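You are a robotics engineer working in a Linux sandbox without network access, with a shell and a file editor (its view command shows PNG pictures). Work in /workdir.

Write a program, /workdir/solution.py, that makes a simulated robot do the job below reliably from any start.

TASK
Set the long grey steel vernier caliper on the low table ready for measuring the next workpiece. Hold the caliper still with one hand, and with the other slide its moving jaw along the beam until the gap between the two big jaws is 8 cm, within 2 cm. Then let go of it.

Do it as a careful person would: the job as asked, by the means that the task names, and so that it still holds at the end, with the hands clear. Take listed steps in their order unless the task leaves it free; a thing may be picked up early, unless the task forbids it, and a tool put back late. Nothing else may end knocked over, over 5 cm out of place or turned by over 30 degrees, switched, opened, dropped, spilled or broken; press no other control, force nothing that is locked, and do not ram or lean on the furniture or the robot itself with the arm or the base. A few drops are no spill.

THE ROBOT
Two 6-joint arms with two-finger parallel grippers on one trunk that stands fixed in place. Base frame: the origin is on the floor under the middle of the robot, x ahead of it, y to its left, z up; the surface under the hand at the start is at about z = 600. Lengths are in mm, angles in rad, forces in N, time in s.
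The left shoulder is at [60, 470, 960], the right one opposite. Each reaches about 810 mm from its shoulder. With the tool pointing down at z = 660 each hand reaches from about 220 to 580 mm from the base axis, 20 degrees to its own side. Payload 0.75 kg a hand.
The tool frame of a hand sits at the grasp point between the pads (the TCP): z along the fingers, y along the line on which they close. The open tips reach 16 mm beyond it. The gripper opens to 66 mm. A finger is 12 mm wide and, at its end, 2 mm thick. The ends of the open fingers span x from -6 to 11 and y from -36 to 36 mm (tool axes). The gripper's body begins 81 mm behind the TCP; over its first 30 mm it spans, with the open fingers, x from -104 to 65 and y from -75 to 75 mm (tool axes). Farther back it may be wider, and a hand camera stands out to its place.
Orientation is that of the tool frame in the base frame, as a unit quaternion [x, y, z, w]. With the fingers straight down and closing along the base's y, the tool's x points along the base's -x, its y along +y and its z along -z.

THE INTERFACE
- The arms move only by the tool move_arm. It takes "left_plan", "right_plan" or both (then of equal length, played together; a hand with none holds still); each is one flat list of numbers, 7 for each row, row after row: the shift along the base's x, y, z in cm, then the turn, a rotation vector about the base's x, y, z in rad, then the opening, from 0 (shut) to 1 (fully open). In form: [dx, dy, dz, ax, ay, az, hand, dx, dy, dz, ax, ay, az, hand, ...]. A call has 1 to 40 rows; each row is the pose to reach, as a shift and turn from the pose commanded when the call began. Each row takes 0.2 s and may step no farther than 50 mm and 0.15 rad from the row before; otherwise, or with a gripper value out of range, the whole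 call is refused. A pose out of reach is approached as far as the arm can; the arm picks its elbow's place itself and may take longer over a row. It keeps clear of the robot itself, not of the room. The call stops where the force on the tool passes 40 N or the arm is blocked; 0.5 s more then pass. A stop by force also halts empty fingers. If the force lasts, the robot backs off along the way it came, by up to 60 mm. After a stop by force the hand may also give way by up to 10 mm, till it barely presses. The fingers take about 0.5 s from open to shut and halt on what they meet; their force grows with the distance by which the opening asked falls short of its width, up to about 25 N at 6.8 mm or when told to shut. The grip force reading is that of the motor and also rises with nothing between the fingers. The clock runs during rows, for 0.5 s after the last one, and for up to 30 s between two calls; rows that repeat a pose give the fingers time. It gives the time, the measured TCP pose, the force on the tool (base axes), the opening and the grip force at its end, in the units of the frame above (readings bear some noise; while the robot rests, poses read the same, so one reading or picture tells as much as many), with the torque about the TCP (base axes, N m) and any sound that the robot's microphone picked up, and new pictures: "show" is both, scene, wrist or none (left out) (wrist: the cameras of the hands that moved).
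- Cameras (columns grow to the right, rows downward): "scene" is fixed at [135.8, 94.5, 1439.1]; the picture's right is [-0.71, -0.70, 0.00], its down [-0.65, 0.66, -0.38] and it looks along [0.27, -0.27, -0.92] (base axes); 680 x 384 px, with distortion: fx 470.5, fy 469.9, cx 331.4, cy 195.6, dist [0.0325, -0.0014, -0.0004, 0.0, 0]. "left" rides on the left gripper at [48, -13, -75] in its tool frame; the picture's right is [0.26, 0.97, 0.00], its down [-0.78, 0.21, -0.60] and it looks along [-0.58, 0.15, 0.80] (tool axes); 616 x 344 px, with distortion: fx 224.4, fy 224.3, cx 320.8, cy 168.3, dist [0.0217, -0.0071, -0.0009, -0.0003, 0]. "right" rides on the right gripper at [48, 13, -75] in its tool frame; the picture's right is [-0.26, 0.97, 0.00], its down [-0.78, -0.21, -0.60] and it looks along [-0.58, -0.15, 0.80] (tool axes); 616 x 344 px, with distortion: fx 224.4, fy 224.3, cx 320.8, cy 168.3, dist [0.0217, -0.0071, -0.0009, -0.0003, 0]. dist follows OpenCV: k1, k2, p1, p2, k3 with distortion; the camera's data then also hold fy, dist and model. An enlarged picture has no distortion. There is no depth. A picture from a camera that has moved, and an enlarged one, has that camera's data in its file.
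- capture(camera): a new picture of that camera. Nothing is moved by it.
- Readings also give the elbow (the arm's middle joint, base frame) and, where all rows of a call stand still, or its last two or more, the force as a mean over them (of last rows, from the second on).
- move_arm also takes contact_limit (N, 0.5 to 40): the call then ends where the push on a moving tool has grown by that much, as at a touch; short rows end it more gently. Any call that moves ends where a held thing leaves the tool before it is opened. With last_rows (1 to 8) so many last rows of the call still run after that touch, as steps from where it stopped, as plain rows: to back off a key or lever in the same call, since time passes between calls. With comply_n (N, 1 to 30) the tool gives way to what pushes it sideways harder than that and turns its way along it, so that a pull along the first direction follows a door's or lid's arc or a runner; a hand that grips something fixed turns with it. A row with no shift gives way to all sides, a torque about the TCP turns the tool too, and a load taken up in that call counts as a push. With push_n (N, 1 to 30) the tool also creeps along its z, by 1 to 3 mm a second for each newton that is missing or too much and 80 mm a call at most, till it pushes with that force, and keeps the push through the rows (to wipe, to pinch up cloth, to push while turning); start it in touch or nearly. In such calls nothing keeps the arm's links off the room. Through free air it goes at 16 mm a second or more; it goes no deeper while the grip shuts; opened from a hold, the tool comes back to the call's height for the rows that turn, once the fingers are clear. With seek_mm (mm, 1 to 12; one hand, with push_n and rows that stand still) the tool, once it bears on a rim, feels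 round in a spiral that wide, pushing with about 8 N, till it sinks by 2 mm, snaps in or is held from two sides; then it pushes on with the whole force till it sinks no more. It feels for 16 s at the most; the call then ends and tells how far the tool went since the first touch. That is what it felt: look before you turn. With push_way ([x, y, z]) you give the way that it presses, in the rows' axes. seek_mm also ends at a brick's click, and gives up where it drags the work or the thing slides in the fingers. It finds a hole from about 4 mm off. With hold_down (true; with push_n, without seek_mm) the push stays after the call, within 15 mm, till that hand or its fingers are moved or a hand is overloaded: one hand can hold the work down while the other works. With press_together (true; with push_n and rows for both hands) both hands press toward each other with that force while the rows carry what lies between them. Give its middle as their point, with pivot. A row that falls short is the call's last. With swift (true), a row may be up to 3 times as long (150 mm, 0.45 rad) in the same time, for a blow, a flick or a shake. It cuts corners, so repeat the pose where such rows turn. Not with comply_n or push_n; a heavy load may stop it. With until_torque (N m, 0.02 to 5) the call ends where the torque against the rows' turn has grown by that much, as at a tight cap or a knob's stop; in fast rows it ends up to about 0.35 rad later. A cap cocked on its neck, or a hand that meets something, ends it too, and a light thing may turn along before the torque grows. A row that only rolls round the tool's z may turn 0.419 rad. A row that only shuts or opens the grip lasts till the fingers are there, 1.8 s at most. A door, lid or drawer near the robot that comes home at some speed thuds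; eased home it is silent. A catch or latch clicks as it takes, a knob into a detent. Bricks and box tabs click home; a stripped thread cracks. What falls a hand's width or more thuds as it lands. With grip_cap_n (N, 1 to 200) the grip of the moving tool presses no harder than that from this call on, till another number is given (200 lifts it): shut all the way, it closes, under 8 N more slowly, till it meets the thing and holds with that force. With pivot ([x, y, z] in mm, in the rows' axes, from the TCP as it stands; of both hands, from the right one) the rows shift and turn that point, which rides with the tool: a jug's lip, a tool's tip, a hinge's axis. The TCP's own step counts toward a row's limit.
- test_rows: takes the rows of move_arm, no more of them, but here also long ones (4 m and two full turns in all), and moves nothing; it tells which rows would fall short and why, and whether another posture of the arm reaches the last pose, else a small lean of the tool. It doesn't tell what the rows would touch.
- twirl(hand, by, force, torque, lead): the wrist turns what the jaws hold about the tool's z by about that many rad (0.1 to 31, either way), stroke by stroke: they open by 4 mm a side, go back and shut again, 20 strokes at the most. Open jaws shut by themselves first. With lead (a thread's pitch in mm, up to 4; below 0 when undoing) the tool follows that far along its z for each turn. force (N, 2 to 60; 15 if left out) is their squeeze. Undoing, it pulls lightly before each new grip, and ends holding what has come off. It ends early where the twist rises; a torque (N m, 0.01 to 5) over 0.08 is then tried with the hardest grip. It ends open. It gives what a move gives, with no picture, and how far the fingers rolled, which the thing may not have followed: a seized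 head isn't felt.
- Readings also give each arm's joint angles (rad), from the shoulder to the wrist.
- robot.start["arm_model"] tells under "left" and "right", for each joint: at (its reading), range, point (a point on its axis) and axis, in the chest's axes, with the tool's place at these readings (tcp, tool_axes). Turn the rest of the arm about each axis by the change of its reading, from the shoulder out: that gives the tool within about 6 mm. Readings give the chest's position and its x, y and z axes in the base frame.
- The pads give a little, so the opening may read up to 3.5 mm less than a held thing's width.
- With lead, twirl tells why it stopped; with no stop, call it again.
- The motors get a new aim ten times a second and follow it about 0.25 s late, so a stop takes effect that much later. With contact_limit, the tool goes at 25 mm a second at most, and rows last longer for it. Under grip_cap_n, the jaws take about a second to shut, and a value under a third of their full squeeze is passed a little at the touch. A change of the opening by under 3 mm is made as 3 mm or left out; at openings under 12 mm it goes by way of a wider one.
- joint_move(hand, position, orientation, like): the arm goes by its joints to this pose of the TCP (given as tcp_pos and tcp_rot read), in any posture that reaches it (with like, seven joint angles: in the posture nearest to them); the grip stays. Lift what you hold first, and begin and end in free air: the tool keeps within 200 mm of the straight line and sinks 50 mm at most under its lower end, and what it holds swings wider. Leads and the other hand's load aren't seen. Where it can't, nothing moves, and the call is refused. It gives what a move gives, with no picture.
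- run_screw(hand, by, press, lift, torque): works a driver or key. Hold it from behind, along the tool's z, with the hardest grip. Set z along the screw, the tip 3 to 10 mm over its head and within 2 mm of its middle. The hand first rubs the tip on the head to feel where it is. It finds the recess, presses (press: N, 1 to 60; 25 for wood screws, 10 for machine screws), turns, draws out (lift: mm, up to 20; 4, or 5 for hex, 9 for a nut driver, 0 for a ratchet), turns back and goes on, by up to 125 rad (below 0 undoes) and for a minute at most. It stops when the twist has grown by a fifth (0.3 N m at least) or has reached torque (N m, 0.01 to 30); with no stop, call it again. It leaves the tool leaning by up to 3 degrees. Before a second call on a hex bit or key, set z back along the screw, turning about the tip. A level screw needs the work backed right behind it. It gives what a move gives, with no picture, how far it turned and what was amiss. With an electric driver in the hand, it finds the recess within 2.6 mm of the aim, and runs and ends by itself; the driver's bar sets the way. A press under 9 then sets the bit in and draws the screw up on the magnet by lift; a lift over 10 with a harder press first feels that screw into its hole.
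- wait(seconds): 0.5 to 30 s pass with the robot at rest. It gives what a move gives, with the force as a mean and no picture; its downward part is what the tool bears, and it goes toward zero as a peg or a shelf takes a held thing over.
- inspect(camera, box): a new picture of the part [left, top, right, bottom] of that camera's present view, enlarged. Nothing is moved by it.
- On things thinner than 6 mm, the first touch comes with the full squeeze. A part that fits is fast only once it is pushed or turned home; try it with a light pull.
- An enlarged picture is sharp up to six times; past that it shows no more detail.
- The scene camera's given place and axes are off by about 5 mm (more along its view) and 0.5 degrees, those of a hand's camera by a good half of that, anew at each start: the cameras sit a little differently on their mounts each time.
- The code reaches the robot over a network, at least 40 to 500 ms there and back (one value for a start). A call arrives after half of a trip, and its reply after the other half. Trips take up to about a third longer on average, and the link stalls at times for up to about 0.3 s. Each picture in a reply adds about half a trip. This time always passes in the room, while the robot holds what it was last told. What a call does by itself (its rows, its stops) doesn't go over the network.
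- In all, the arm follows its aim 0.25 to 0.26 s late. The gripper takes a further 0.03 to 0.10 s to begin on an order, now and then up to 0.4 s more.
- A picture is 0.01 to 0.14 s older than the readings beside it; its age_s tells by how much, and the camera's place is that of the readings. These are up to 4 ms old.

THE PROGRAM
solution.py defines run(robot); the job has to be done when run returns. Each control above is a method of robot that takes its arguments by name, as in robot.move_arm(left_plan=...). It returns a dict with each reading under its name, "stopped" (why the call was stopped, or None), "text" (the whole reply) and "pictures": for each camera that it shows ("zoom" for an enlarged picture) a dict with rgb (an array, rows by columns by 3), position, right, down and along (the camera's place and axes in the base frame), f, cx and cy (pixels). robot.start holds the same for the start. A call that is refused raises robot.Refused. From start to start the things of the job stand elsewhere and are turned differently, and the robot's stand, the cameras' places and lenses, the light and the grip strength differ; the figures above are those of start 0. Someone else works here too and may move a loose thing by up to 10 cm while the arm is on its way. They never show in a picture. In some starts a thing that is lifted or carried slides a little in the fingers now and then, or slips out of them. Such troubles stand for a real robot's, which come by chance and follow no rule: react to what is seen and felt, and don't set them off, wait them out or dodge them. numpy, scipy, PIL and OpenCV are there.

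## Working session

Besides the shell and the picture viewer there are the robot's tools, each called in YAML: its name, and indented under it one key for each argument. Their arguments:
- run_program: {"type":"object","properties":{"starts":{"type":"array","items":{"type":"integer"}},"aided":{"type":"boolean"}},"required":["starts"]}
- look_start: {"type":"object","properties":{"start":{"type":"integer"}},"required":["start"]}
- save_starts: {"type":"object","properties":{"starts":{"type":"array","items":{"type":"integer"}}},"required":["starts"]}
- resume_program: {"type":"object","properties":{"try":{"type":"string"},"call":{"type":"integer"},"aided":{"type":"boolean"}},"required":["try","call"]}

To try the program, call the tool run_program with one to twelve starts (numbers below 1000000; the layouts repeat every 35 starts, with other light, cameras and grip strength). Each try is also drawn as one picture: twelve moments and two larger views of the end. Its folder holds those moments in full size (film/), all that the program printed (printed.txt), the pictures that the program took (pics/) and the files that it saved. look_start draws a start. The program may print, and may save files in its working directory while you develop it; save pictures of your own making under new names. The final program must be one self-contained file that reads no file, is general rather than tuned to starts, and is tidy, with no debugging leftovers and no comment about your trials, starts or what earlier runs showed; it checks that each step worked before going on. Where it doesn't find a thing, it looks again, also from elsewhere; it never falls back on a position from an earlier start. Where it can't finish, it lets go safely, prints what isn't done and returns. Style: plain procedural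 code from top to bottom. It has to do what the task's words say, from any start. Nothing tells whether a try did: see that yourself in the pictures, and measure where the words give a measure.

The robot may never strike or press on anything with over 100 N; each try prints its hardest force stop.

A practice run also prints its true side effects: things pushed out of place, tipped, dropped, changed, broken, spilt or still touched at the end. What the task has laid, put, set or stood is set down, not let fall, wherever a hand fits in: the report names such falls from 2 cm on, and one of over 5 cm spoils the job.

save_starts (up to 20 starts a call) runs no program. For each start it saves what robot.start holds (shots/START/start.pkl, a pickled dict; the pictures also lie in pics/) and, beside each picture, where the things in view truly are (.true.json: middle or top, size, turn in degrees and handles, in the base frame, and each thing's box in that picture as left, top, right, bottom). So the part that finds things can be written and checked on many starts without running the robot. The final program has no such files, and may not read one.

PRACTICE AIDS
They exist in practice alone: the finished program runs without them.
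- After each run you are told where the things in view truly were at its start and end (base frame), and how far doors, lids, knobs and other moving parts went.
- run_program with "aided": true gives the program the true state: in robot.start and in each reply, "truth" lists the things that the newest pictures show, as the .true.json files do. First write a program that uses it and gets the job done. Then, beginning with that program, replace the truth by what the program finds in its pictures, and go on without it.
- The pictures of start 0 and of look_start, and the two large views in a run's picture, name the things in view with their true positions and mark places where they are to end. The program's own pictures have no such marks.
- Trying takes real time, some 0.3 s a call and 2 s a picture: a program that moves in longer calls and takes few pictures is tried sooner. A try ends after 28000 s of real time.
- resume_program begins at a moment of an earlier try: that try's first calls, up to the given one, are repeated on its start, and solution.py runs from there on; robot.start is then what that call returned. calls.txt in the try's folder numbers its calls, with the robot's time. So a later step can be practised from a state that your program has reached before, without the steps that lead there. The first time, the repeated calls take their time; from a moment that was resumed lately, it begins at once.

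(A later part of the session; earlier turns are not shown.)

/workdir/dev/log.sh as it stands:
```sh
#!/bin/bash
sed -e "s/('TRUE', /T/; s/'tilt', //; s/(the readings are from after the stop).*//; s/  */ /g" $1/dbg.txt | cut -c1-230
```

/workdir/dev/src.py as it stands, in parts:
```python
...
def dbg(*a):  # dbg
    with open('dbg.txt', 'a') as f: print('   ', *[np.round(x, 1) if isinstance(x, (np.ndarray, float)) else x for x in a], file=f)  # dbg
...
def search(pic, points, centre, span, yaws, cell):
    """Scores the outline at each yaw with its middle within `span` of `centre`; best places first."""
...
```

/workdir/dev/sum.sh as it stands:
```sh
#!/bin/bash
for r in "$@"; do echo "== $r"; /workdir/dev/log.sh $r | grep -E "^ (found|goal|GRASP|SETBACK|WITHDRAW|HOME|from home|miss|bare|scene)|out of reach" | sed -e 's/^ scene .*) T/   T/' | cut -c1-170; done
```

```bash
cd /workdir; dev/sum.sh runs/040_start116; dev/log.sh runs/040_start116 | grep -n -B22 "SETBACK the grip missed" | cut -c1-200
```

```text
== runs/040_start116
   T[438.0, -10.0], 169.0, 0, [600.0, 607.0], 2.0)
 found ([438.4, -16.4, 601.2], [168.7, -0.0, 0.0], 'gap 3.9 match 0.71 n 354 jaws 0.54')
 goal [388.2 202.2 248.7] dist 153.4
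 GRASP left 165 [0. 0. 0.] 0
 bare 0
 miss [ 0.9 -2.2 -8.1] [-0.6 -0.4 0.4] friction 9.3
   T[385.0, 209.0], -110.0, 0, [600.0, 607.0], 1.9)
 found ([383.7, 206.1, 602.1], [-110.0, -0.0, 0.0], 'gap 2.3 match 0.81 n 403 jaws 0.54')
 GRASP right 289.0 [ 0. 10. -7.] 1
 bare 0
 miss [-1.2 -0.9 9.9] [ 0.9 -0.2 -1.1] friction 9.4
 SETBACK the grip missed
   T[384.0, 210.0], -111.0, 0, [600.0, 607.0], 1.9)
 found ([384.1, 206.7, 601.8], [-111.1, -0.0, 0.0], 'gap 2.4 match 0.81 n 404 jaws 0.55')
 GRASP right 289.0 [ 0. 10. -7.] 1
 bare 0
 miss [-0.6 -1. 5.7] [ 0.1 0.1 -1.5] friction 10.7
 SETBACK the grip missed
   T[387.0, 209.0], -113.0, 0, [600.0, 607.0], 2.1)
 found ([385.2, 207.0, 601.8], [-112.4, -0.0, 0.0], 'gap 2.5 match 0.81 n 409 jaws 0.57')
 goal [ 404.6 200.1 -102.4] dist 50.5
 GRASP left 125 [0. 0. 0.] 0
 bare 0
 miss [ 0.3 -0.3 -6.5] [ 1.9 0. -0. ] friction 8.7
 SETBACK a grip was lost
   T[402.0, 200.0], -109.0, 0, [600.0, 607.0], 2.1)
 found ([403.0, 196.9, 602.5], [-109.3, -0.0, 0.0], 'gap 2.6 match 0.81 n 405 jaws 0.54')
 GRASP right 289.0 [ 0. 10. -7.] 1
 bare 0
 miss [-1.3 -0.9 9.7] [ 0.8 0. -1. ] friction 14.9
 SETBACK the grip missed
   T[405.0, 200.0], -111.0, 0, [600.0, 607.0], 2.2)
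 found ([403.4, 197.1, 602.3], [-110.6, 0.0, 0.0], 'gap 2.6 match 0.80 n 404 jaws 0.55')
 goal [380.9 207. -90.6] dist 46.0
 GRASP left 165 [ 0. -12. 0.] 0
 bare 0
 miss [-0.6 -0.9 -8.8] [0.3 0.2 0. ] friction 9.3
   T[387.0, 209.0], -91.0, 0, [600.0, 607.0], 2.4)
 found ([387.2, 205.8, 602.6], [-91.2, 0.1, -0.0], 'gap 2.8 match 0.82 n 417 jaws 0.55')
 GRASP right 289.0 [ 0. 10. 0.] 1
 bare 0
 miss [ 0.5 -1.3 4.9] [ 1.5 -0.5 -0.1] friction 10.1
 GRASP left 94.4 [ 0. -30. -4.] 0
 miss [ 0.4 -0.2 -10.3] [ 2.6 0. -0. ] friction 10.8
   T[388.0, 207.0], -91.0, 0, [600.0, 607.0], 77.9)
 found ([388.0, 203.9, 602.6], [-91.4, -0.0, -0.0], 'gap 79.0 match 0.96 n 499 jaws 1.00')
 goal [ 428.4 -6.4 -191.3] dist 206.2 left 14.1
 GRASP left 65 [ 0. 12. 5.] 0
 bare 0
 miss [-2.6 -2.9 -6. ] [-0.2 0.8 -0.6] friction 11.0
 SETBACK a move was stopped: stopped in row 5 (left hand): the held thing left the tool; the commanded pose is now the measured one
   T[423.0, 185.0], -114.0, 0, [600.0, 607.0], 77.9)
 found ([422.8, 181.0, 602.6], [-114.2, -0.0, 0.0], 'gap 78.8 match 0.96 n 503 jaws 1.00')
 goal [ 438.4 -16.4 -191.3] dist 155.1 left 0.0
 GRASP left 205 [ 0. -12. 10.] 0
 bare 0
 miss [ 0.6 -1. -9.9] [-0.5 0.1 -0.1] friction 11.5
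 SETBACK a move was stopped: stopped in row 5 (left hand): the held thing left the tool; the commanded pose is now the measured one
   T[455.0, 127.0], -144.0, 0, [600.0, 608.0], 78.2)
 found ([455.3, 123.2, 602.5], [-143.9, 0.0, -0.0], 'gap 79.0 match 0.94 n 493 jaws 1.00')
 goal [ 438.4 -16.4 -191.3] dist 95.3 left 0.0
 GRASP left 205 [0. 0. 5.] 0
 bare 0
 miss [ 3.2 -2.2 -7.9] [ 0.1 -0.1 0.1] friction 9.4
   T[437.0, -21.0], 168.0, 0, [600.0, 607.0], 78.2)
 found ([436.8, -25.7, 602.7], [168.1, -0.0, 0.0], 'gap 80.2 match 0.89 n 468 jaws 1.00')
 from home 7.9
73- near ([376.4, 218.6, 595.4], [-108.5, -1.0, -1.1], 'gap 2.3 match 1.00 n 70 jaws 0.00') ([374.0, 218.7, 593.6], [-108.1, -1.2, -1.0], 'gap 2.3 match 1.00 n 71 jaws 0.00')
74- sight ([374.0, 218.7, 593.6], [-108.1, -1.2, -1.0], 'gap 2.3 match 1.00 n 71 jaws 0.00')
75- 98.3 right d [ 0.3 15.8 -25.3] [2.1 1. 2.1] -> [285.7 -58.5 642.8] F [-6.4, -10.2, 9.4] w 43.0 T[385.0, 209.0], -110.0, 0, [600.0, 607.0], 1.9) 
76- 99.3 right d [ 0.4 0.1 -9.4] [ 0.1 -0.4 0.4] -> [286.2 -56.8 633. ] F [-7.2, -10.8, 9.4] w 43.0 T[385.0, 209.0], -110.0, 0, [600.0, 607.0], 1.9) 
77- sight ([371.6, 217.8, 586.9], [-107.9, -3.1, -1.9], 'gap 2.3 match 0.96 n 81 jaws 0.00')
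78- 100.4 right d [-0.5 -2.4 -3.5] [ 0.3 1.5 -0.1] -> [284.8 -58.7 629.3] F [-7.4, -9.4, 7.8] w 43.0 T[385.0, 209.0], -110.0, 0, [600.0, 607.0], 1.9) 
79- 101.4 right d [ 0.6 -0.9 -3.5] [-0.1 0.6 -0. ] -> [285.6 -59.3 625.5] F [-8.8, -10.4, 9.2] w 43.0 T[385.0, 209.0], -110.0, 0, [600.0, 607.0], 1.9) 
80- 102.3 right d [ 0. -0.4 -3.5] [ 0. -0. -0.] -> [284.5 -60.3 622. ] F [-7.1, -9.8, 8.7] w 43.0 T[385.0, 209.0], -110.0, 0, [600.0, 607.0], 1.9) 
81- 103.3 right d [ 0.9 0.4 -3.5] [ 0.2 -0.2 -0.2] -> [285.2 -60.6 620.5] F [-10.7, -12.4, 14.8] w 42.5 T[385.0, 209.0], -110.0, 0, [600.0, 607.0], 1.9) 
82- 104.3 right d [0. 0. 6.9] [0. 0. 0.] -> [285.2 -60.5 620.6] F [3.3, 6.3, -1.5] w 42.5 T[385.0, 209.0], -110.0, 0, [600.0, 607.0], 1.9) 
83- bare 0
84- sight ([366.2, 216.6, 580.2], [-107.1, -4.2, -2.8], 'gap 2.3 match 0.98 n 80 jaws 0.00')
85- miss [-1.2 -0.9 9.9] [ 0.9 -0.2 -1.1] friction 9.4
86- 105.8 right d [0. 0. 0.] [0. 0. 0.] -> [285.4 -60.9 620.5] F [3.8, 5.3, -2.5] w 27.8 T[385.0, 209.0], -110.0, 0, [600.0, 607.0], 1.9) 
87- 106.7 right d [ 0. 0. -2.] [0. 0. 0.] -> [285.4 -61. 620.5] F [-1.6, -0.1, 1.7] w 27.8 T[385.0, 209.0], -110.0, 0, [600.0, 607.0], 1.9) 
88- 107.7 right d [ 0. 0. -2.] [0. 0. 0.] -> [285.5 -60.9 620.4] F [-3.3, -5.3, 7.7] w 27.8 T[385.0, 209.0], -110.0, 0, [600.0, 607.0], 1.9) 
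89- 108.7 right d [-0. 0. -2.] [-0. -0. -0.] -> [285.7 -60.7 620.4] F [-6.5, -8.2, 9.5] w 27.8 T[385.0, 209.0], -110.0, 0, [600.0, 607.0], 1.9) 
90- 109.7 right d [-0. -0. -2.] [-0. -0. -0.] -> [285.9 -60.5 619. ] F [-7.8, -10.9, 12.3] w 27.5 T[385.0, 209.0], -110.0, 0, [600.0, 607.0], 1.9) 
91- 110.7 right d [-0. -0. -2.] [-0. -0. -0.] -> [286.1 -60.5 619. ] F [-10.2, -14.4, 15.9] w 27.2 T[385.0, 209.0], -110.0, 0, [600.0, 607.0], 1.9) 
92- 111.6 right d [-0. -0. -2.] [-0. -0. -0.] -> [286.3 -60.5 618.9] F [-11.8, -18.2, 20.6] w 27.0 T[385.0, 209.0], -110.0, 0, [600.0, 607.0], 1.9) 
93- 112.6 right d [0. 0. 9.4] [0. 0. 0.] -> [286.3 -60.6 619. ] F [0.9, 4.2, 0.4] w 27.0 T[385.0, 209.0], -110.0, 0, [600.0, 607.0], 1.9) 
94- 114.0 right d [0 0 0] [0. 0. 0.] -> [288.6 -60.5 621. ] F [1.9, 1.6, 2.1] w 0.0 T[384.0, 210.0], -111.0, 0, [600.0, 607.0], 1.9) 
95: SETBACK the grip missed
--
109- near ([374.0, 220.3, 598.0], [-108.8, -2.0, -0.5], 'gap 2.4 match 1.00 n 76 jaws 0.00') ([374.4, 219.8, 598.6], [-108.9, -1.1, -0.1], 'gap 2.4 match 1.00 n 76 jaws 0.00')
110- sight ([374.0, 220.3, 598.0], [-108.8, -2.0, -0.5], 'gap 2.4 match 1.00 n 76 jaws 0.00')
111- 142.6 right d [ 0.9 15.6 -31.7] [0.5 3.2 2.7] -> [280.7 -54.3 643.9] F [-8.6, -10.1, 7.7] w 43.0 T[384.0, 210.0], -111.0, 0, [600.0, 607.0], 1.9) 
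112- 143.6 right d [ 2.1 -1.4 -9. ] [-0. 0.1 0.1] -> [282. -56.4 634.7] F [-6.6, -9.2, 9.6] w 43.0 T[384.0, 210.0], -111.0, 0, [600.0, 607.0], 1.9) 
113- sight ([373.6, 219.4, 587.3], [-109.1, -2.8, -2.4], 'gap 2.4 match 1.00 n 82 jaws 0.00')
114- 144.7 right d [-0.1 0.1 -3.5] [ 0.3 0.4 -0.3] -> [282.7 -55.6 631.7] F [-7.2, -9.1, 9.0] w 43.0 T[384.0, 210.0], -111.0, 0, [600.0, 607.0], 1.9) 
115- 145.7 right d [-0.7 -0.5 -3.5] [ 0.1 0.2 -0.2] -> [281.7 -55.9 627.8] F [-7.2, -9.3, 10.0] w 43.0 T[384.0, 210.0], -111.0, 0, [600.0, 607.0], 1.9) 
116- 146.7 right d [ 0.1 -0.3 -3.5] [ 0.1 -0.1 0.1] -> [281.6 -57. 624.5] F [-7.3, -9.5, 10.7] w 43.0 T[384.0, 210.0], -111.0, 0, [600.0, 607.0], 1.9) 
117- 147.6 right d [ 0.2 0.6 -3.5] [-0.2 -0.1 -0.1] -> [281.9 -56.9 620.7] F [-6.1, -10.2, 10.7] w 43.0 T[384.0, 210.0], -111.0, 0, [600.0, 607.0], 1.9) 
118- 148.6 right d [-0. 0. -2.] [-0. -0. -0.] -> [282.3 -56.8 620.5] F [-9.5, -14.6, 15.6] w 42.5 T[384.0, 210.0], -111.0, 0, [600.0, 607.0], 1.9) 
119- 149.6 right d [0. 0. 7.2] [0. 0. 0.] -> [282.3 -56.8 620.6] F [-1.5, -3.5, 2.7] w 42.8 T[384.0, 210.0], -111.0, 0, [600.0, 607.0], 1.9) 
120- bare 0
121- sight ([367.3, 219.7, 581.7], [-107.7, -3.1, -3.3], 'gap 2.4 match 0.98 n 80 jaws 0.00')
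122- miss [-0.6 -1. 5.7] [ 0.1 0.1 -1.5] friction 10.7
123- 151.0 right d [0. 0. 0.] [0. 0. 0.] -> [282.4 -56.9 620.6] F [-1.3, -1.4, 0.8] w 26.8 T[384.0, 210.0], -111.0, 0, [600.0, 607.0], 1.9) 
124- 152.0 right d [ 0. 0. -2.] [0. 0. 0.] -> [282.4 -56.8 620.6] F [-2.4, -3.3, 4.6] w 26.8 T[384.0, 210.0], -111.0, 0, [600.0, 607.0], 1.9) 
125- 153.0 right d [ 0. -0. -2.] [0. 0. 0.] -> [282.6 -56.5 620.7] F [-5.6, -7.8, 8.9] w 26.8 T[384.0, 210.0], -111.0, 0, [600.0, 607.0], 1.9) 
126- 154.0 right d [-0. -0. -2.] [0. 0. 0.] -> [282.8 -55.9 620.5] F [-4.7, -6.0, 7.8] w 26.8 T[384.0, 210.0], -111.0, 0, [600.0, 607.0], 1.9) 
127- 154.9 right d [-0. -0. -2.] [-0. 0. 0.] -> [282.9 -56.6 619. ] F [-8.0, -11.6, 11.3] w 26.5 T[384.0, 210.0], -111.0, 0, [600.0, 607.0], 1.9) 
128- 155.9 right d [-0. -0. -2.] [-0. -0. 0.] -> [283.1 -56.5 618.9] F [-10.4, -15.9, 18.4] w 26.2 T[384.0, 210.0], -111.0, 0, [600.0, 607.0], 1.9) 
129- 156.9 right d [0. 0. 8.4] [0. 0. 0.] -> [283. -56.5 619. ] F [1.0, 2.9, -1.5] w 26.5 T[384.0, 210.0], -111.0, 0, [600.0, 607.0], 1.9) 
130- 158.3 right d [0 0 0] [0. 0. 0.] -> [283.4 -55.9 621.2] F [4.4, 6.7, 1.7] w 0.0 T[385.0, 211.0], -112.0, 0, [600.0, 607.0], 2.1) 
131: SETBACK the grip missed
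--
193- 237.6 right d [ 2.9 16.2 -20.8] [1.2 0.5 1.6] -> [310.2 -68.3 642. ] F [-8.5, -10.9, 8.6] w 43.0 T[402.0, 200.0], -109.0, 0, [600.0, 607.0], 2.1) 
194- 238.6 right d [-0.9 -1.3 -8.4] [-0.1 0.1 0.1] -> [308.1 -70.3 633.6] F [-7.2, -8.9, 8.9] w 43.0 T[402.0, 200.0], -109.0, 0, [600.0, 607.0], 2.1) 
195- sight ([390.4, 207.6, 582.0], [-107.1, -3.0, -3.0], 'gap 2.6 match 0.96 n 79 jaws 0.00')
196- 239.8 right d [ 0.2 -0.5 -3.5] [0.4 1.3 0.5] -> [307.8 -69.7 630. ] F [-9.0, -10.7, 9.7] w 43.0 T[402.0, 200.0], -109.0, 0, [600.0, 607.0], 2.1) 
197- 240.7 right d [ 0.5 -1. -3.5] [0.1 0.3 0.1] -> [307.7 -71.1 626.5] F [-8.3, -9.4, 9.6] w 43.0 T[402.0, 200.0], -109.0, 0, [600.0, 607.0], 2.1) 
198- 241.7 right d [ 0.6 0.1 -3.5] [ 0.2 0.1 -0. ] -> [308.2 -70.2 622.5] F [-7.9, -9.9, 9.4] w 43.0 T[402.0, 200.0], -109.0, 0, [600.0, 607.0], 2.1) 
199- 242.7 right d [ 0.2 -0.6 -3.5] [-0. -0. -0.1] -> [308.3 -71.1 620.4] F [-12.0, -13.4, 14.9] w 42.5 T[402.0, 200.0], -109.0, 0, [600.0, 607.0], 2.1) 
200- 243.7 right d [ 0. 0. -2.] [-0. -0. 0.] -> [308.4 -71.1 620.4] F [-10.7, -12.7, 17.5] w 42.2 T[402.0, 200.0], -109.0, 0, [600.0, 607.0], 2.1) 
201- 244.7 right d [ 0. 0. -2.] [-0. -0. 0.] -> [308.6 -71.1 620.3] F [-12.8, -18.2, 23.1] w 42.0 T[402.0, 200.0], -109.0, 0, [600.0, 607.0], 2.1) 
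202- 245.8 right d [ 0. 0. 10.] [0. 0. 0.] -> [308.4 -71.1 620.5] F [3.3, 4.7, 0.6] w 42.5 T[402.0, 200.0], -109.0, 0, [600.0, 607.0], 2.1) 
203- bare 0
204- sight ([384.3, 207.0, 576.3], [-106.1, -4.3, -3.6], 'gap 2.6 match 0.98 n 80 jaws 0.00')
205- miss [-1.3 -0.9 9.7] [ 0.8 0. -1. ] friction 14.9
206- 247.3 right d [0. 0. 0.] [0. 0. 0.] -> [308.7 -71.5 620.5] F [3.4, 5.8, -1.9] w 27.5 T[402.0, 200.0], -109.0, 0, [600.0, 607.0], 2.1) 
207- 248.2 right d [ 0. 0. -2.] [0. 0. 0.] -> [308.6 -71.5 620.4] F [0.1, -0.7, 2.5] w 27.5 T[402.0, 200.0], -109.0, 0, [600.0, 607.0], 2.1) 
208- 249.2 right d [ 0. 0. -2.] [0. 0. 0.] -> [308.8 -71. 620.3] F [-0.2, 1.5, 3.3] w 27.5 T[402.0, 200.0], -109.0, 0, [600.0, 607.0], 2.1) 
209- 250.2 right d [-0. -0. -2.] [-0. 0. 0.] -> [308.7 -71.3 619.7] F [-6.7, -7.5, 9.4] w 27.5 T[402.0, 200.0], -109.0, 0, [600.0, 607.0], 2.1) 
210- 251.2 right d [ 0. -0. -2.] [-0. 0. 0.] -> [308.7 -71.2 618.8] F [-7.1, -9.0, 11.3] w 27.5 T[402.0, 200.0], -109.0, 0, [600.0, 607.0], 2.1) 
211- 252.2 right d [ 0. -0. -2.] [-0. 0. 0.] -> [308.9 -71.3 618.7] F [-11.6, -16.3, 18.6] w 27.0 T[402.0, 200.0], -109.0, 0, [600.0, 607.0], 2.1) 
212- 253.1 right d [-0. -0. -2.] [-0. 0. 0.] -> [309.2 -71.3 618.6] F [-13.8, -19.6, 23.4] w 26.8 T[402.0, 200.0], -109.0, 0, [600.0, 607.0], 2.1) 
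213- 254.3 right d [ 0. 0. 10.] [0. 0. 0.] -> [309. -71.3 618.8] F [2.5, 1.8, 0.7] w 27.0 T[402.0, 200.0], -109.0, 0, [600.0, 607.0], 2.1) 
214- 255.7 right d [0 0 0] [0. 0. 0.] -> [310.5 -70.9 620.9] F [1.4, 0.3, 4.5] w 0.0 T[405.0, 200.0], -111.0, 0, [600.0, 607.0], 2.2) 
215: SETBACK the grip missed
```

View /workdir/runs/040_start116/film.png

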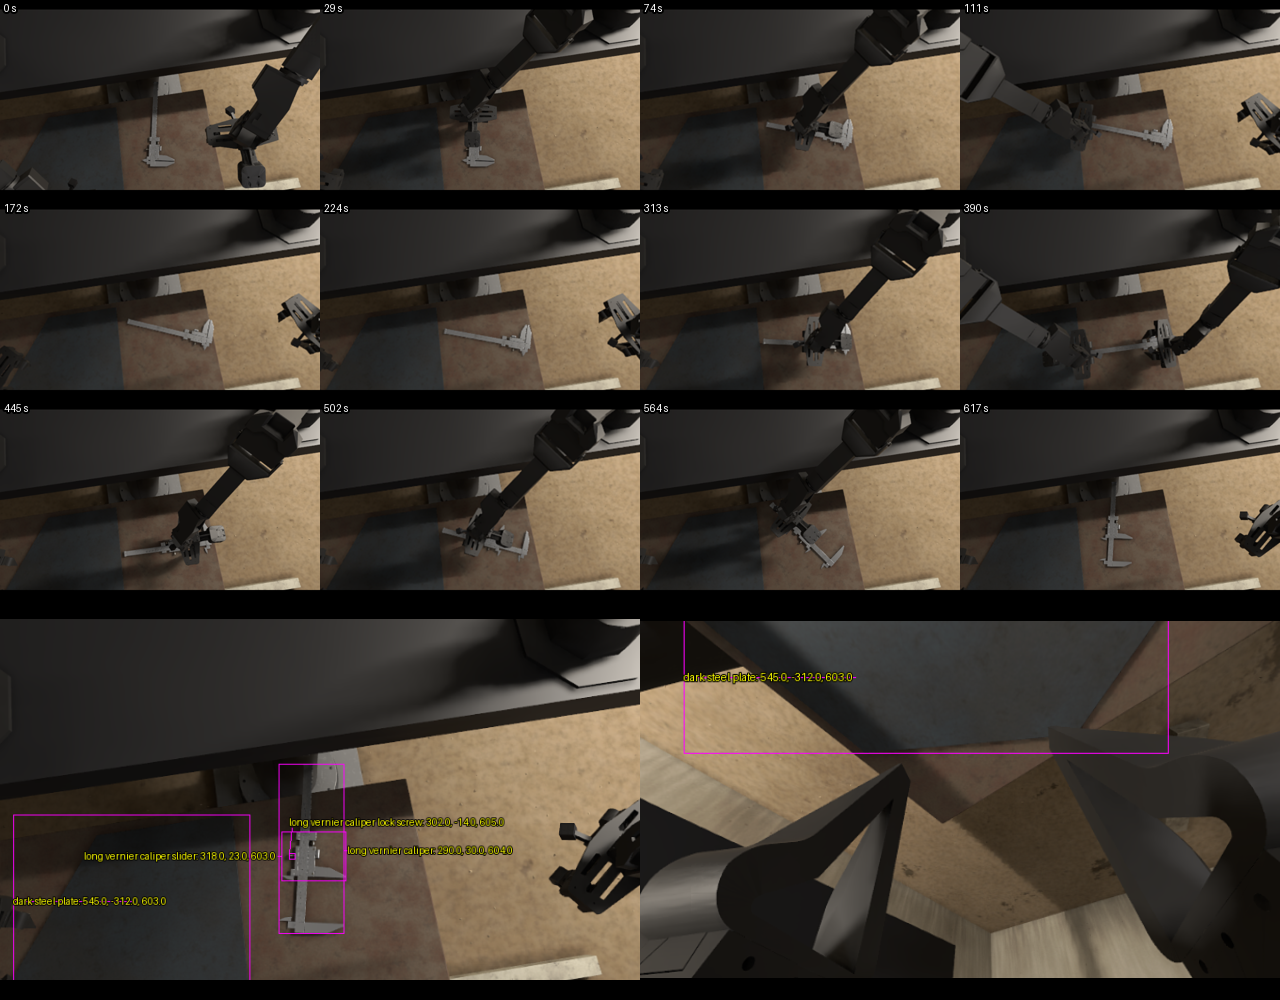

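```bash
cd /workdir; ls runs/040_start116/pics | head -60; cat shots/11/pics/*scene*.true.json | head -80
```

```text
000_left.json
000_left.png
000_right.json
000_right.png
000_scene.json
000_scene.png
003_scene.json
003_scene.png
004_zoom.json
004_zoom.png
007_left.json
007_left.png
010_left.json
010_left.png
024_scene.json
024_scene.png
025_left.json
025_left.png
075_scene.json
075_scene.png
076_zoom.json
076_zoom.png
080_right.json
080_right.png
083_right.json
083_right.png
090_scene.json
090_scene.png
091_right.json
091_right.png
110_scene.json
110_scene.png
111_zoom.json
111_zoom.png
115_right.json
115_right.png
118_right.json
118_right.png
126_scene.json
126_scene.png
127_right.json
127_right.png
144_scene.json
144_scene.png
145_zoom.json
145_zoom.png
148_left.json
148_left.png
151_left.json
151_left.png
164_scene.json
164_scene.png
165_left.json
165_left.png
188_scene.json
188_scene.png
189_zoom.json
189_zoom.png
193_right.json
193_right.png
{"time_s": 0.0, "things": [{"name": "long vernier caliper", "centre": [291.0, 38.0, 604.0], "size": [308.0, 112.0, 7.0], "yaw": 169.0, "tilt": 0, "foot_top_z": [600.0, 607.0], "box": [307, 169, 372, 340]}, {"name": "long vernier caliper slider", "centre": [393.0, 16.0, 603.0], "handles": [[382.0, 26.0, 606.0]], "moves": "slides", "axis": [-0.98, 0.19, 0.0], "now": 2.0, "shut_open": [0.0, 200.0], "box": [305, 278, 372, 330]}, {"name": "long vernier caliper lock screw", "centre": [378.0, -21.0, 605.0], "handles": [[378.0, -22.0, 605.0]], "moves": "turns", "axis": [0.19, 0.98, 0.0], "pivot": [379.0, -14.0, 605.0], "now": 0.0, "shut_open": [0.0, 90.0], "box": [313, 301, 319, 307]}, {"name": "dark steel plate", "centre": [545.0, -313.0, 603.0], "size": [405.0, 670.0, 6.0], "yaw": 90.0, "tilt": 0, "foot_top_z": [600.0, 606.0], "box":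 [12, 218, 267, 394]}, {"name": "pipe wrench", "centre": [780.0, 105.0, 615.0], "size": [338.0, 79.0, 30.0], "yaw": 176.0, "tilt": 0, "foot_top_z": [600.0, 630.0], "handles": [[840.0, 102.0, 615.0]]}]}
```

```bash
cd /workdir; python3 - <<'E'
import cv2,numpy as np
d='runs/040_start116/pics/'
ims=[cv2.imread(d+n) for n in ('080_right.png','091_right.png','127_right.png','193_right.png')]
g=lambda im:np.uint8(255*(im/255.)**0.6)
top=np.hstack([g(ims[0]),g(ims[1])]);bot=np.hstack([g(ims[2]),g(ims[3])])
s=g(cv2.imread(d+'110_scene.png')); s=cv2.resize(s[100:384,150:550],None,fx=3,fy=3,interpolation=cv2.INTER_CUBIC)
s=cv2.copyMakeBorder(s,0,0,0,top.shape[1]-s.shape[1],cv2.BORDER_CONSTANT)
cv2.imwrite('/tmp/v.png',np.vstack([top,bot,s[100:600]]))
E
```

```text
(no output)
```

View /tmp/v.png

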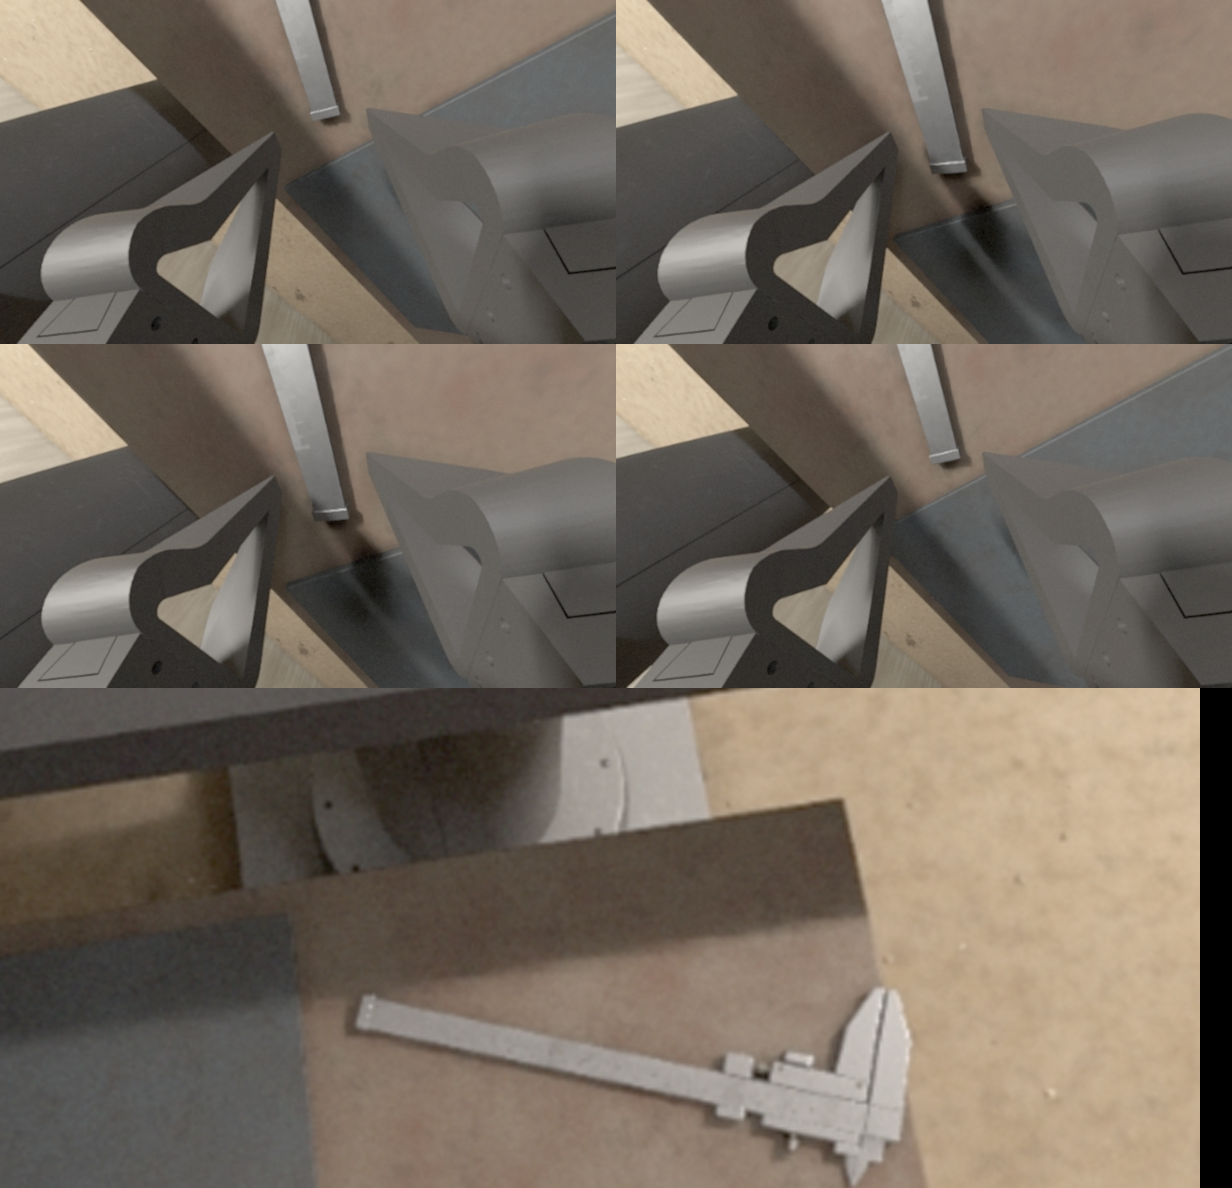

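```bash
cd /workdir; cat > dev/leans.py <<'E'
import re,glob,sys,collections,numpy as np
rows=[]
for f in sorted(glob.glob('runs/03[5-9]_*/dbg.txt')+glob.glob('runs/04*/dbg.txt')):
    L=open(f).read().split('\n'); g=None
    for i,l in enumerate(L):
        if 'GRASP' in l:
            m=re.search(r'GRASP (\w+) ([\d.]+) \[(.*)\] (\d)',l); ang=[float(x) for x in m.group(3).split()]
            g=dict(hand=m.group(1),u=m.group(2),ang=ang[-2:],flip=m.group(4),s=[],z=[],run=f[5:-8])
        if g is None: continue
        if l.strip().startswith('sight'):
            m=re.search(r'\], \[(.*?)\].* n (\d+) jaws ([\d.]+)',l); g['s'].append((float(m.group(1).split(',')[1]),int(m.group(2)),float(m.group(3))))
        m=re.search(r'-> \[(.*?)\]',l)
        if m: g['last']=float(m.group(1).split()[2])
        if l.strip().startswith('miss'): g['z1']=g['last']; g['mz']=float(re.search(r'miss \[(.*?)\]',l).group(1).split()[2])
        if ' d [0 0 0]' in l and 'z1' in g:
            prev=float(re.search(r'-> \[(.*?)\]',L[i-1]).group(1).split()[2])
            w=float(re.search(r' w ([-\d.]+)',l).group(1))
            print(g['run'].ljust(13),g['hand'].ljust(5),g['u'].ljust(5),g['ang'],g['flip'],'sighted',[s[0] for s in g['s']],'n',g['s'][-1][1:],'mz',g['mz'],'drop %.1f rise %.1f'%(g['z1']-prev,g['last']-prev),'w',w); g=None
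E
python3 dev/leans.py > /tmp/leans.txt; grep " 289.0" /tmp/leans.txt | sort -k5,5 | cut -c1-170
```

```text
037_start37   left  289.0 [10.0, -7.0] 1 sighted [0.6, 0.6, 0.6] n (78, 0.0) mz 1.5 drop 1.1 rise -0.4 w 16.3
037_start46   right 289.0 [0.0, -7.0] 1 sighted [-0.0, 0.2, 0.7] n (81, 0.0) mz 6.4 drop 1.4 rise 0.0 w 16.6
038_start43   left  289.0 [10.0, -7.0] 1 sighted [2.4, 2.0, 1.6] n (78, 0.0) mz -1.8 drop 0.5 rise -0.4 w 16.6
038_start43   left  289.0 [20.0, -7.0] 1 sighted [-0.1, -0.2, -0.2] n (80, 0.0) mz -1.0 drop 1.3 rise -0.4 w 16.4
038_start46   right 289.0 [10.0, -7.0] 1 sighted [-0.2, -0.4, -0.4] n (74, 0.0) mz 6.4 drop 1.8 rise -0.1 w 16.3
039_start80   right 289.0 [10.0, -7.0] 1 sighted [-0.6, -1.3, -1.1] n (77, 0.0) mz 3.3 drop 1.0 rise -0.1 w 16.3
040_start116  right 289.0 [10.0, -7.0] 1 sighted [-1.2, -3.0, -4.3] n (80, 0.0) mz 9.7 drop 1.7 rise 2.1 w 0.0
040_start116  right 289.0 [10.0, -7.0] 1 sighted [-1.2, -3.1, -4.2] n (80, 0.0) mz 9.9 drop 1.6 rise 2.0 w 0.0
040_start116  right 289.0 [10.0, -7.0] 1 sighted [-2.0, -2.8, -3.1] n (80, 0.0) mz 5.7 drop 1.6 rise 2.2 w 0.0
035_start0    left  289.0 [0.0, 0.0] 1 sighted [-2.3, -3.2, -3.1] n (76, 0.0) mz 1.3 drop 0.3 rise 0.1 w 16.6
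035_start11   right 289.0 [10.0, 0.0] 1 sighted [1.4, 3.0, 2.9] n (78, 0.0) mz 1.7 drop 0.4 rise 0.1 w 16.3
035_start15   left  289.0 [0.0, 0.0] 1 sighted [2.0, 3.1, 3.6] n (71, 0.0) mz 3.6 drop 0.7 rise 0.0 w 16.6
035_start16   left  289.0 [0.0, 0.0] 1 sighted [2.7, 4.5, 5.7] n (80, 0.0) mz 6.0 drop 0.3 rise -0.4 w 16.6
035_start18   left  289.0 [0.0, 0.0] 1 sighted [-2.9, -4.3, -4.2] n (72, 0.0) mz -2.3 drop 1.0 rise 0.2 w 16.5
035_start5    left  289.0 [0.0, 0.0] 1 sighted [0.7, 0.6, 0.7] n (74, 0.0) mz 0.7 drop 0.1 rise 0.0 w 16.7
035_start8    left  289.0 [0.0, 0.0] 1 sighted [0.2, -0.9, -1.3] n (78, 0.0) mz -2.2 drop -0.2 rise 0.1 w 16.5
036_start16   left  289.0 [0.0, 0.0] 1 sighted [2.3, 2.7, 2.9] n (78, 0.0) mz 5.3 drop 0.5 rise 0.2 w 16.6
037_start40   left  289.0 [0.0, 0.0] 1 sighted [-0.0, 0.0, -0.0] n (74, 0.0) mz 0.9 drop 0.1 rise -0.1 w 16.5
038_start35   left  289.0 [0.0, 0.0] 1 sighted [1.9, 3.8, 5.5] n (80, 0.0) mz 5.3 drop 0.8 rise -0.1 w 16.3
038_start40   left  289.0 [0.0, 0.0] 1 sighted [-0.1, -0.3, 0.3] n (79, 0.0) mz 1.3 drop 0.2 rise 0.0 w 16.5
038_start43   left  289.0 [10.0, 0.0] 1 sighted [0.6, -0.2, 0.0] n (78, 0.0) mz -3.1 drop -0.1 rise 0.1 w 16.6
038_start49   left  289.0 [0.0, 0.0] 1 sighted [0.8, 2.3, 3.1] n (76, 0.0) mz 3.1 drop 0.5 rise 0.1 w 16.5
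038_start51   left  289.0 [0.0, 0.0] 1 sighted [-0.5, -1.0, -0.7] n (76, 0.0) mz -1.7 drop 0.2 rise -0.1 w 16.6
039_start71   left  289.0 [0.0, 0.0] 1 sighted [-0.2, -0.9, -0.3] n (79, 0.0) mz -9.9 drop 3.8 rise 0.1 w 13.3
039_start73   left  289.0 [0.0, 0.0] 1 sighted [1.0, 0.1, -0.2] n (78, 0.0) mz -0.4 drop -0.2 rise 0.0 w 16.5
039_start77   left  289.0 [0.0, 0.0] 1 sighted [-2.2, -3.0, -2.6] n (76, 0.0) mz 2.8 drop 0.5 rise 0.1 w 16.3
039_start79   left  289.0 [0.0, 0.0] 1 sighted [0.2, 1.1, 1.9] n (76, 0.0) mz 1.9 drop 0.1 rise 0.0 w 16.4
039_start83   left  289.0 [0.0, 0.0] 1 sighted [2.0, 3.0, 4.2] n (78, 0.0) mz 5.4 drop 1.0 rise 0.1 w 16.5
039_start84   left  289.0 [0.0, 0.0] 1 sighted [-0.3, 0.7, 1.3] n (78, 0.0) mz 1.6 drop -0.1 rise 0.0 w 16.7
039_start87   left  289.0 [0.0, 0.0] 1 sighted [2.7, 3.7, 4.8] n (80, 0.0) mz 6.3 drop 0.5 rise 0.3 w 16.5
039_start89   left  289.0 [0.0, 0.0] 1 sighted [0.1, 1.4, 2.0] n (77, 0.0) mz 3.6 drop 0.1 rise 0.1 w 16.6
040_start105  left  289.0 [0.0, 0.0] 1 sighted [0.4, 0.8, 1.0] n (75, 0.0) mz 3.0 drop 0.4 rise 0.0 w 16.5
040_start109  left  289.0 [0.0, 0.0] 1 sighted [0.8, 0.8, 1.1] n (76, 0.0) mz -0.1 drop 0.1 rise -0.2 w 16.3
040_start113  left  289.0 [0.0, 0.0] 1 sighted [-1.8, -2.6, -2.7] n (72, 0.0) mz -3.0 drop 0.1 rise 0.5 w 16.4
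040_start116  right 289.0 [10.0, 0.0] 1 sighted [-0.8, 0.2, -1.5] n (78, 0.0) mz 4.9 drop 0.7 rise -0.1 w 16.5
040_start117  left  289.0 [0.0, 0.0] 1 sighted [0.7, 1.0, 1.6] n (75, 0.0) mz 1.5 drop 5.1 rise -0.1 w 16.5
040_start120  left  289.0 [0.0, 0.0] 1 sighted [0.2, 0.6, 0.2] n (76, 0.0) mz -2.0 drop 0.4 rise 0.0 w 16.5
040_start121  left  289.0 [0.0, 0.0] 1 sighted [0.0, -0.0, 0.4] n (78, 0.0) mz 1.2 drop 0.2 rise 0.0 w 16.7
040_start123  left  289.0 [0.0, 0.0] 1 sighted [-1.1, -0.8, -0.2] n (78, 0.0) mz 0.3 drop 0.2 rise 0.0 w 16.6
035_start12   left  289.0 [0.0, 7.0] 1 sighted [0.4, 1.6, 1.8] n (79, 0.0) mz 8.0 drop 0.9 rise 0.1 w 16.4
035_start2    left  289.0 [0.0, 7.0] 1 sighted [1.4, 2.5, 2.3] n (78, 0.0) mz 10.1 drop 1.4 rise 0.1 w 16.5
035_start4    left  289.0 [0.0, 7.0] 1 sighted [2.2, 2.7, 2.8] n (67, 0.0) mz 6.5 drop 1.7 rise 0.3 w 16.4
039_start76   left  289.0 [0.0, 7.0] 1 sighted [2.3, 2.8, 1.5] n (69, 0.0) mz -8.1 drop 4.5 rise -0.1 w 12.6
039_start76   left  289.0 [0.0, 7.0] 1 sighted [2.3, 2.8, 1.6] n (69, 0.0) mz -9.3 drop 3.7 rise 0.0 w 12.9
040_start107  left  289.0 [0.0, 7.0] 1 sighted [0.7, 1.4, -0.0] n (70, 0.0) mz -8.6 drop 4.6 rise -0.1 w 13.3
040_start110  left  289.0 [0.0, 7.0] 1 sighted [-0.3, -0.3, -0.1] n (69, 0.0) mz 5.2 drop 0.7 rise 0.0 w 16.4
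```

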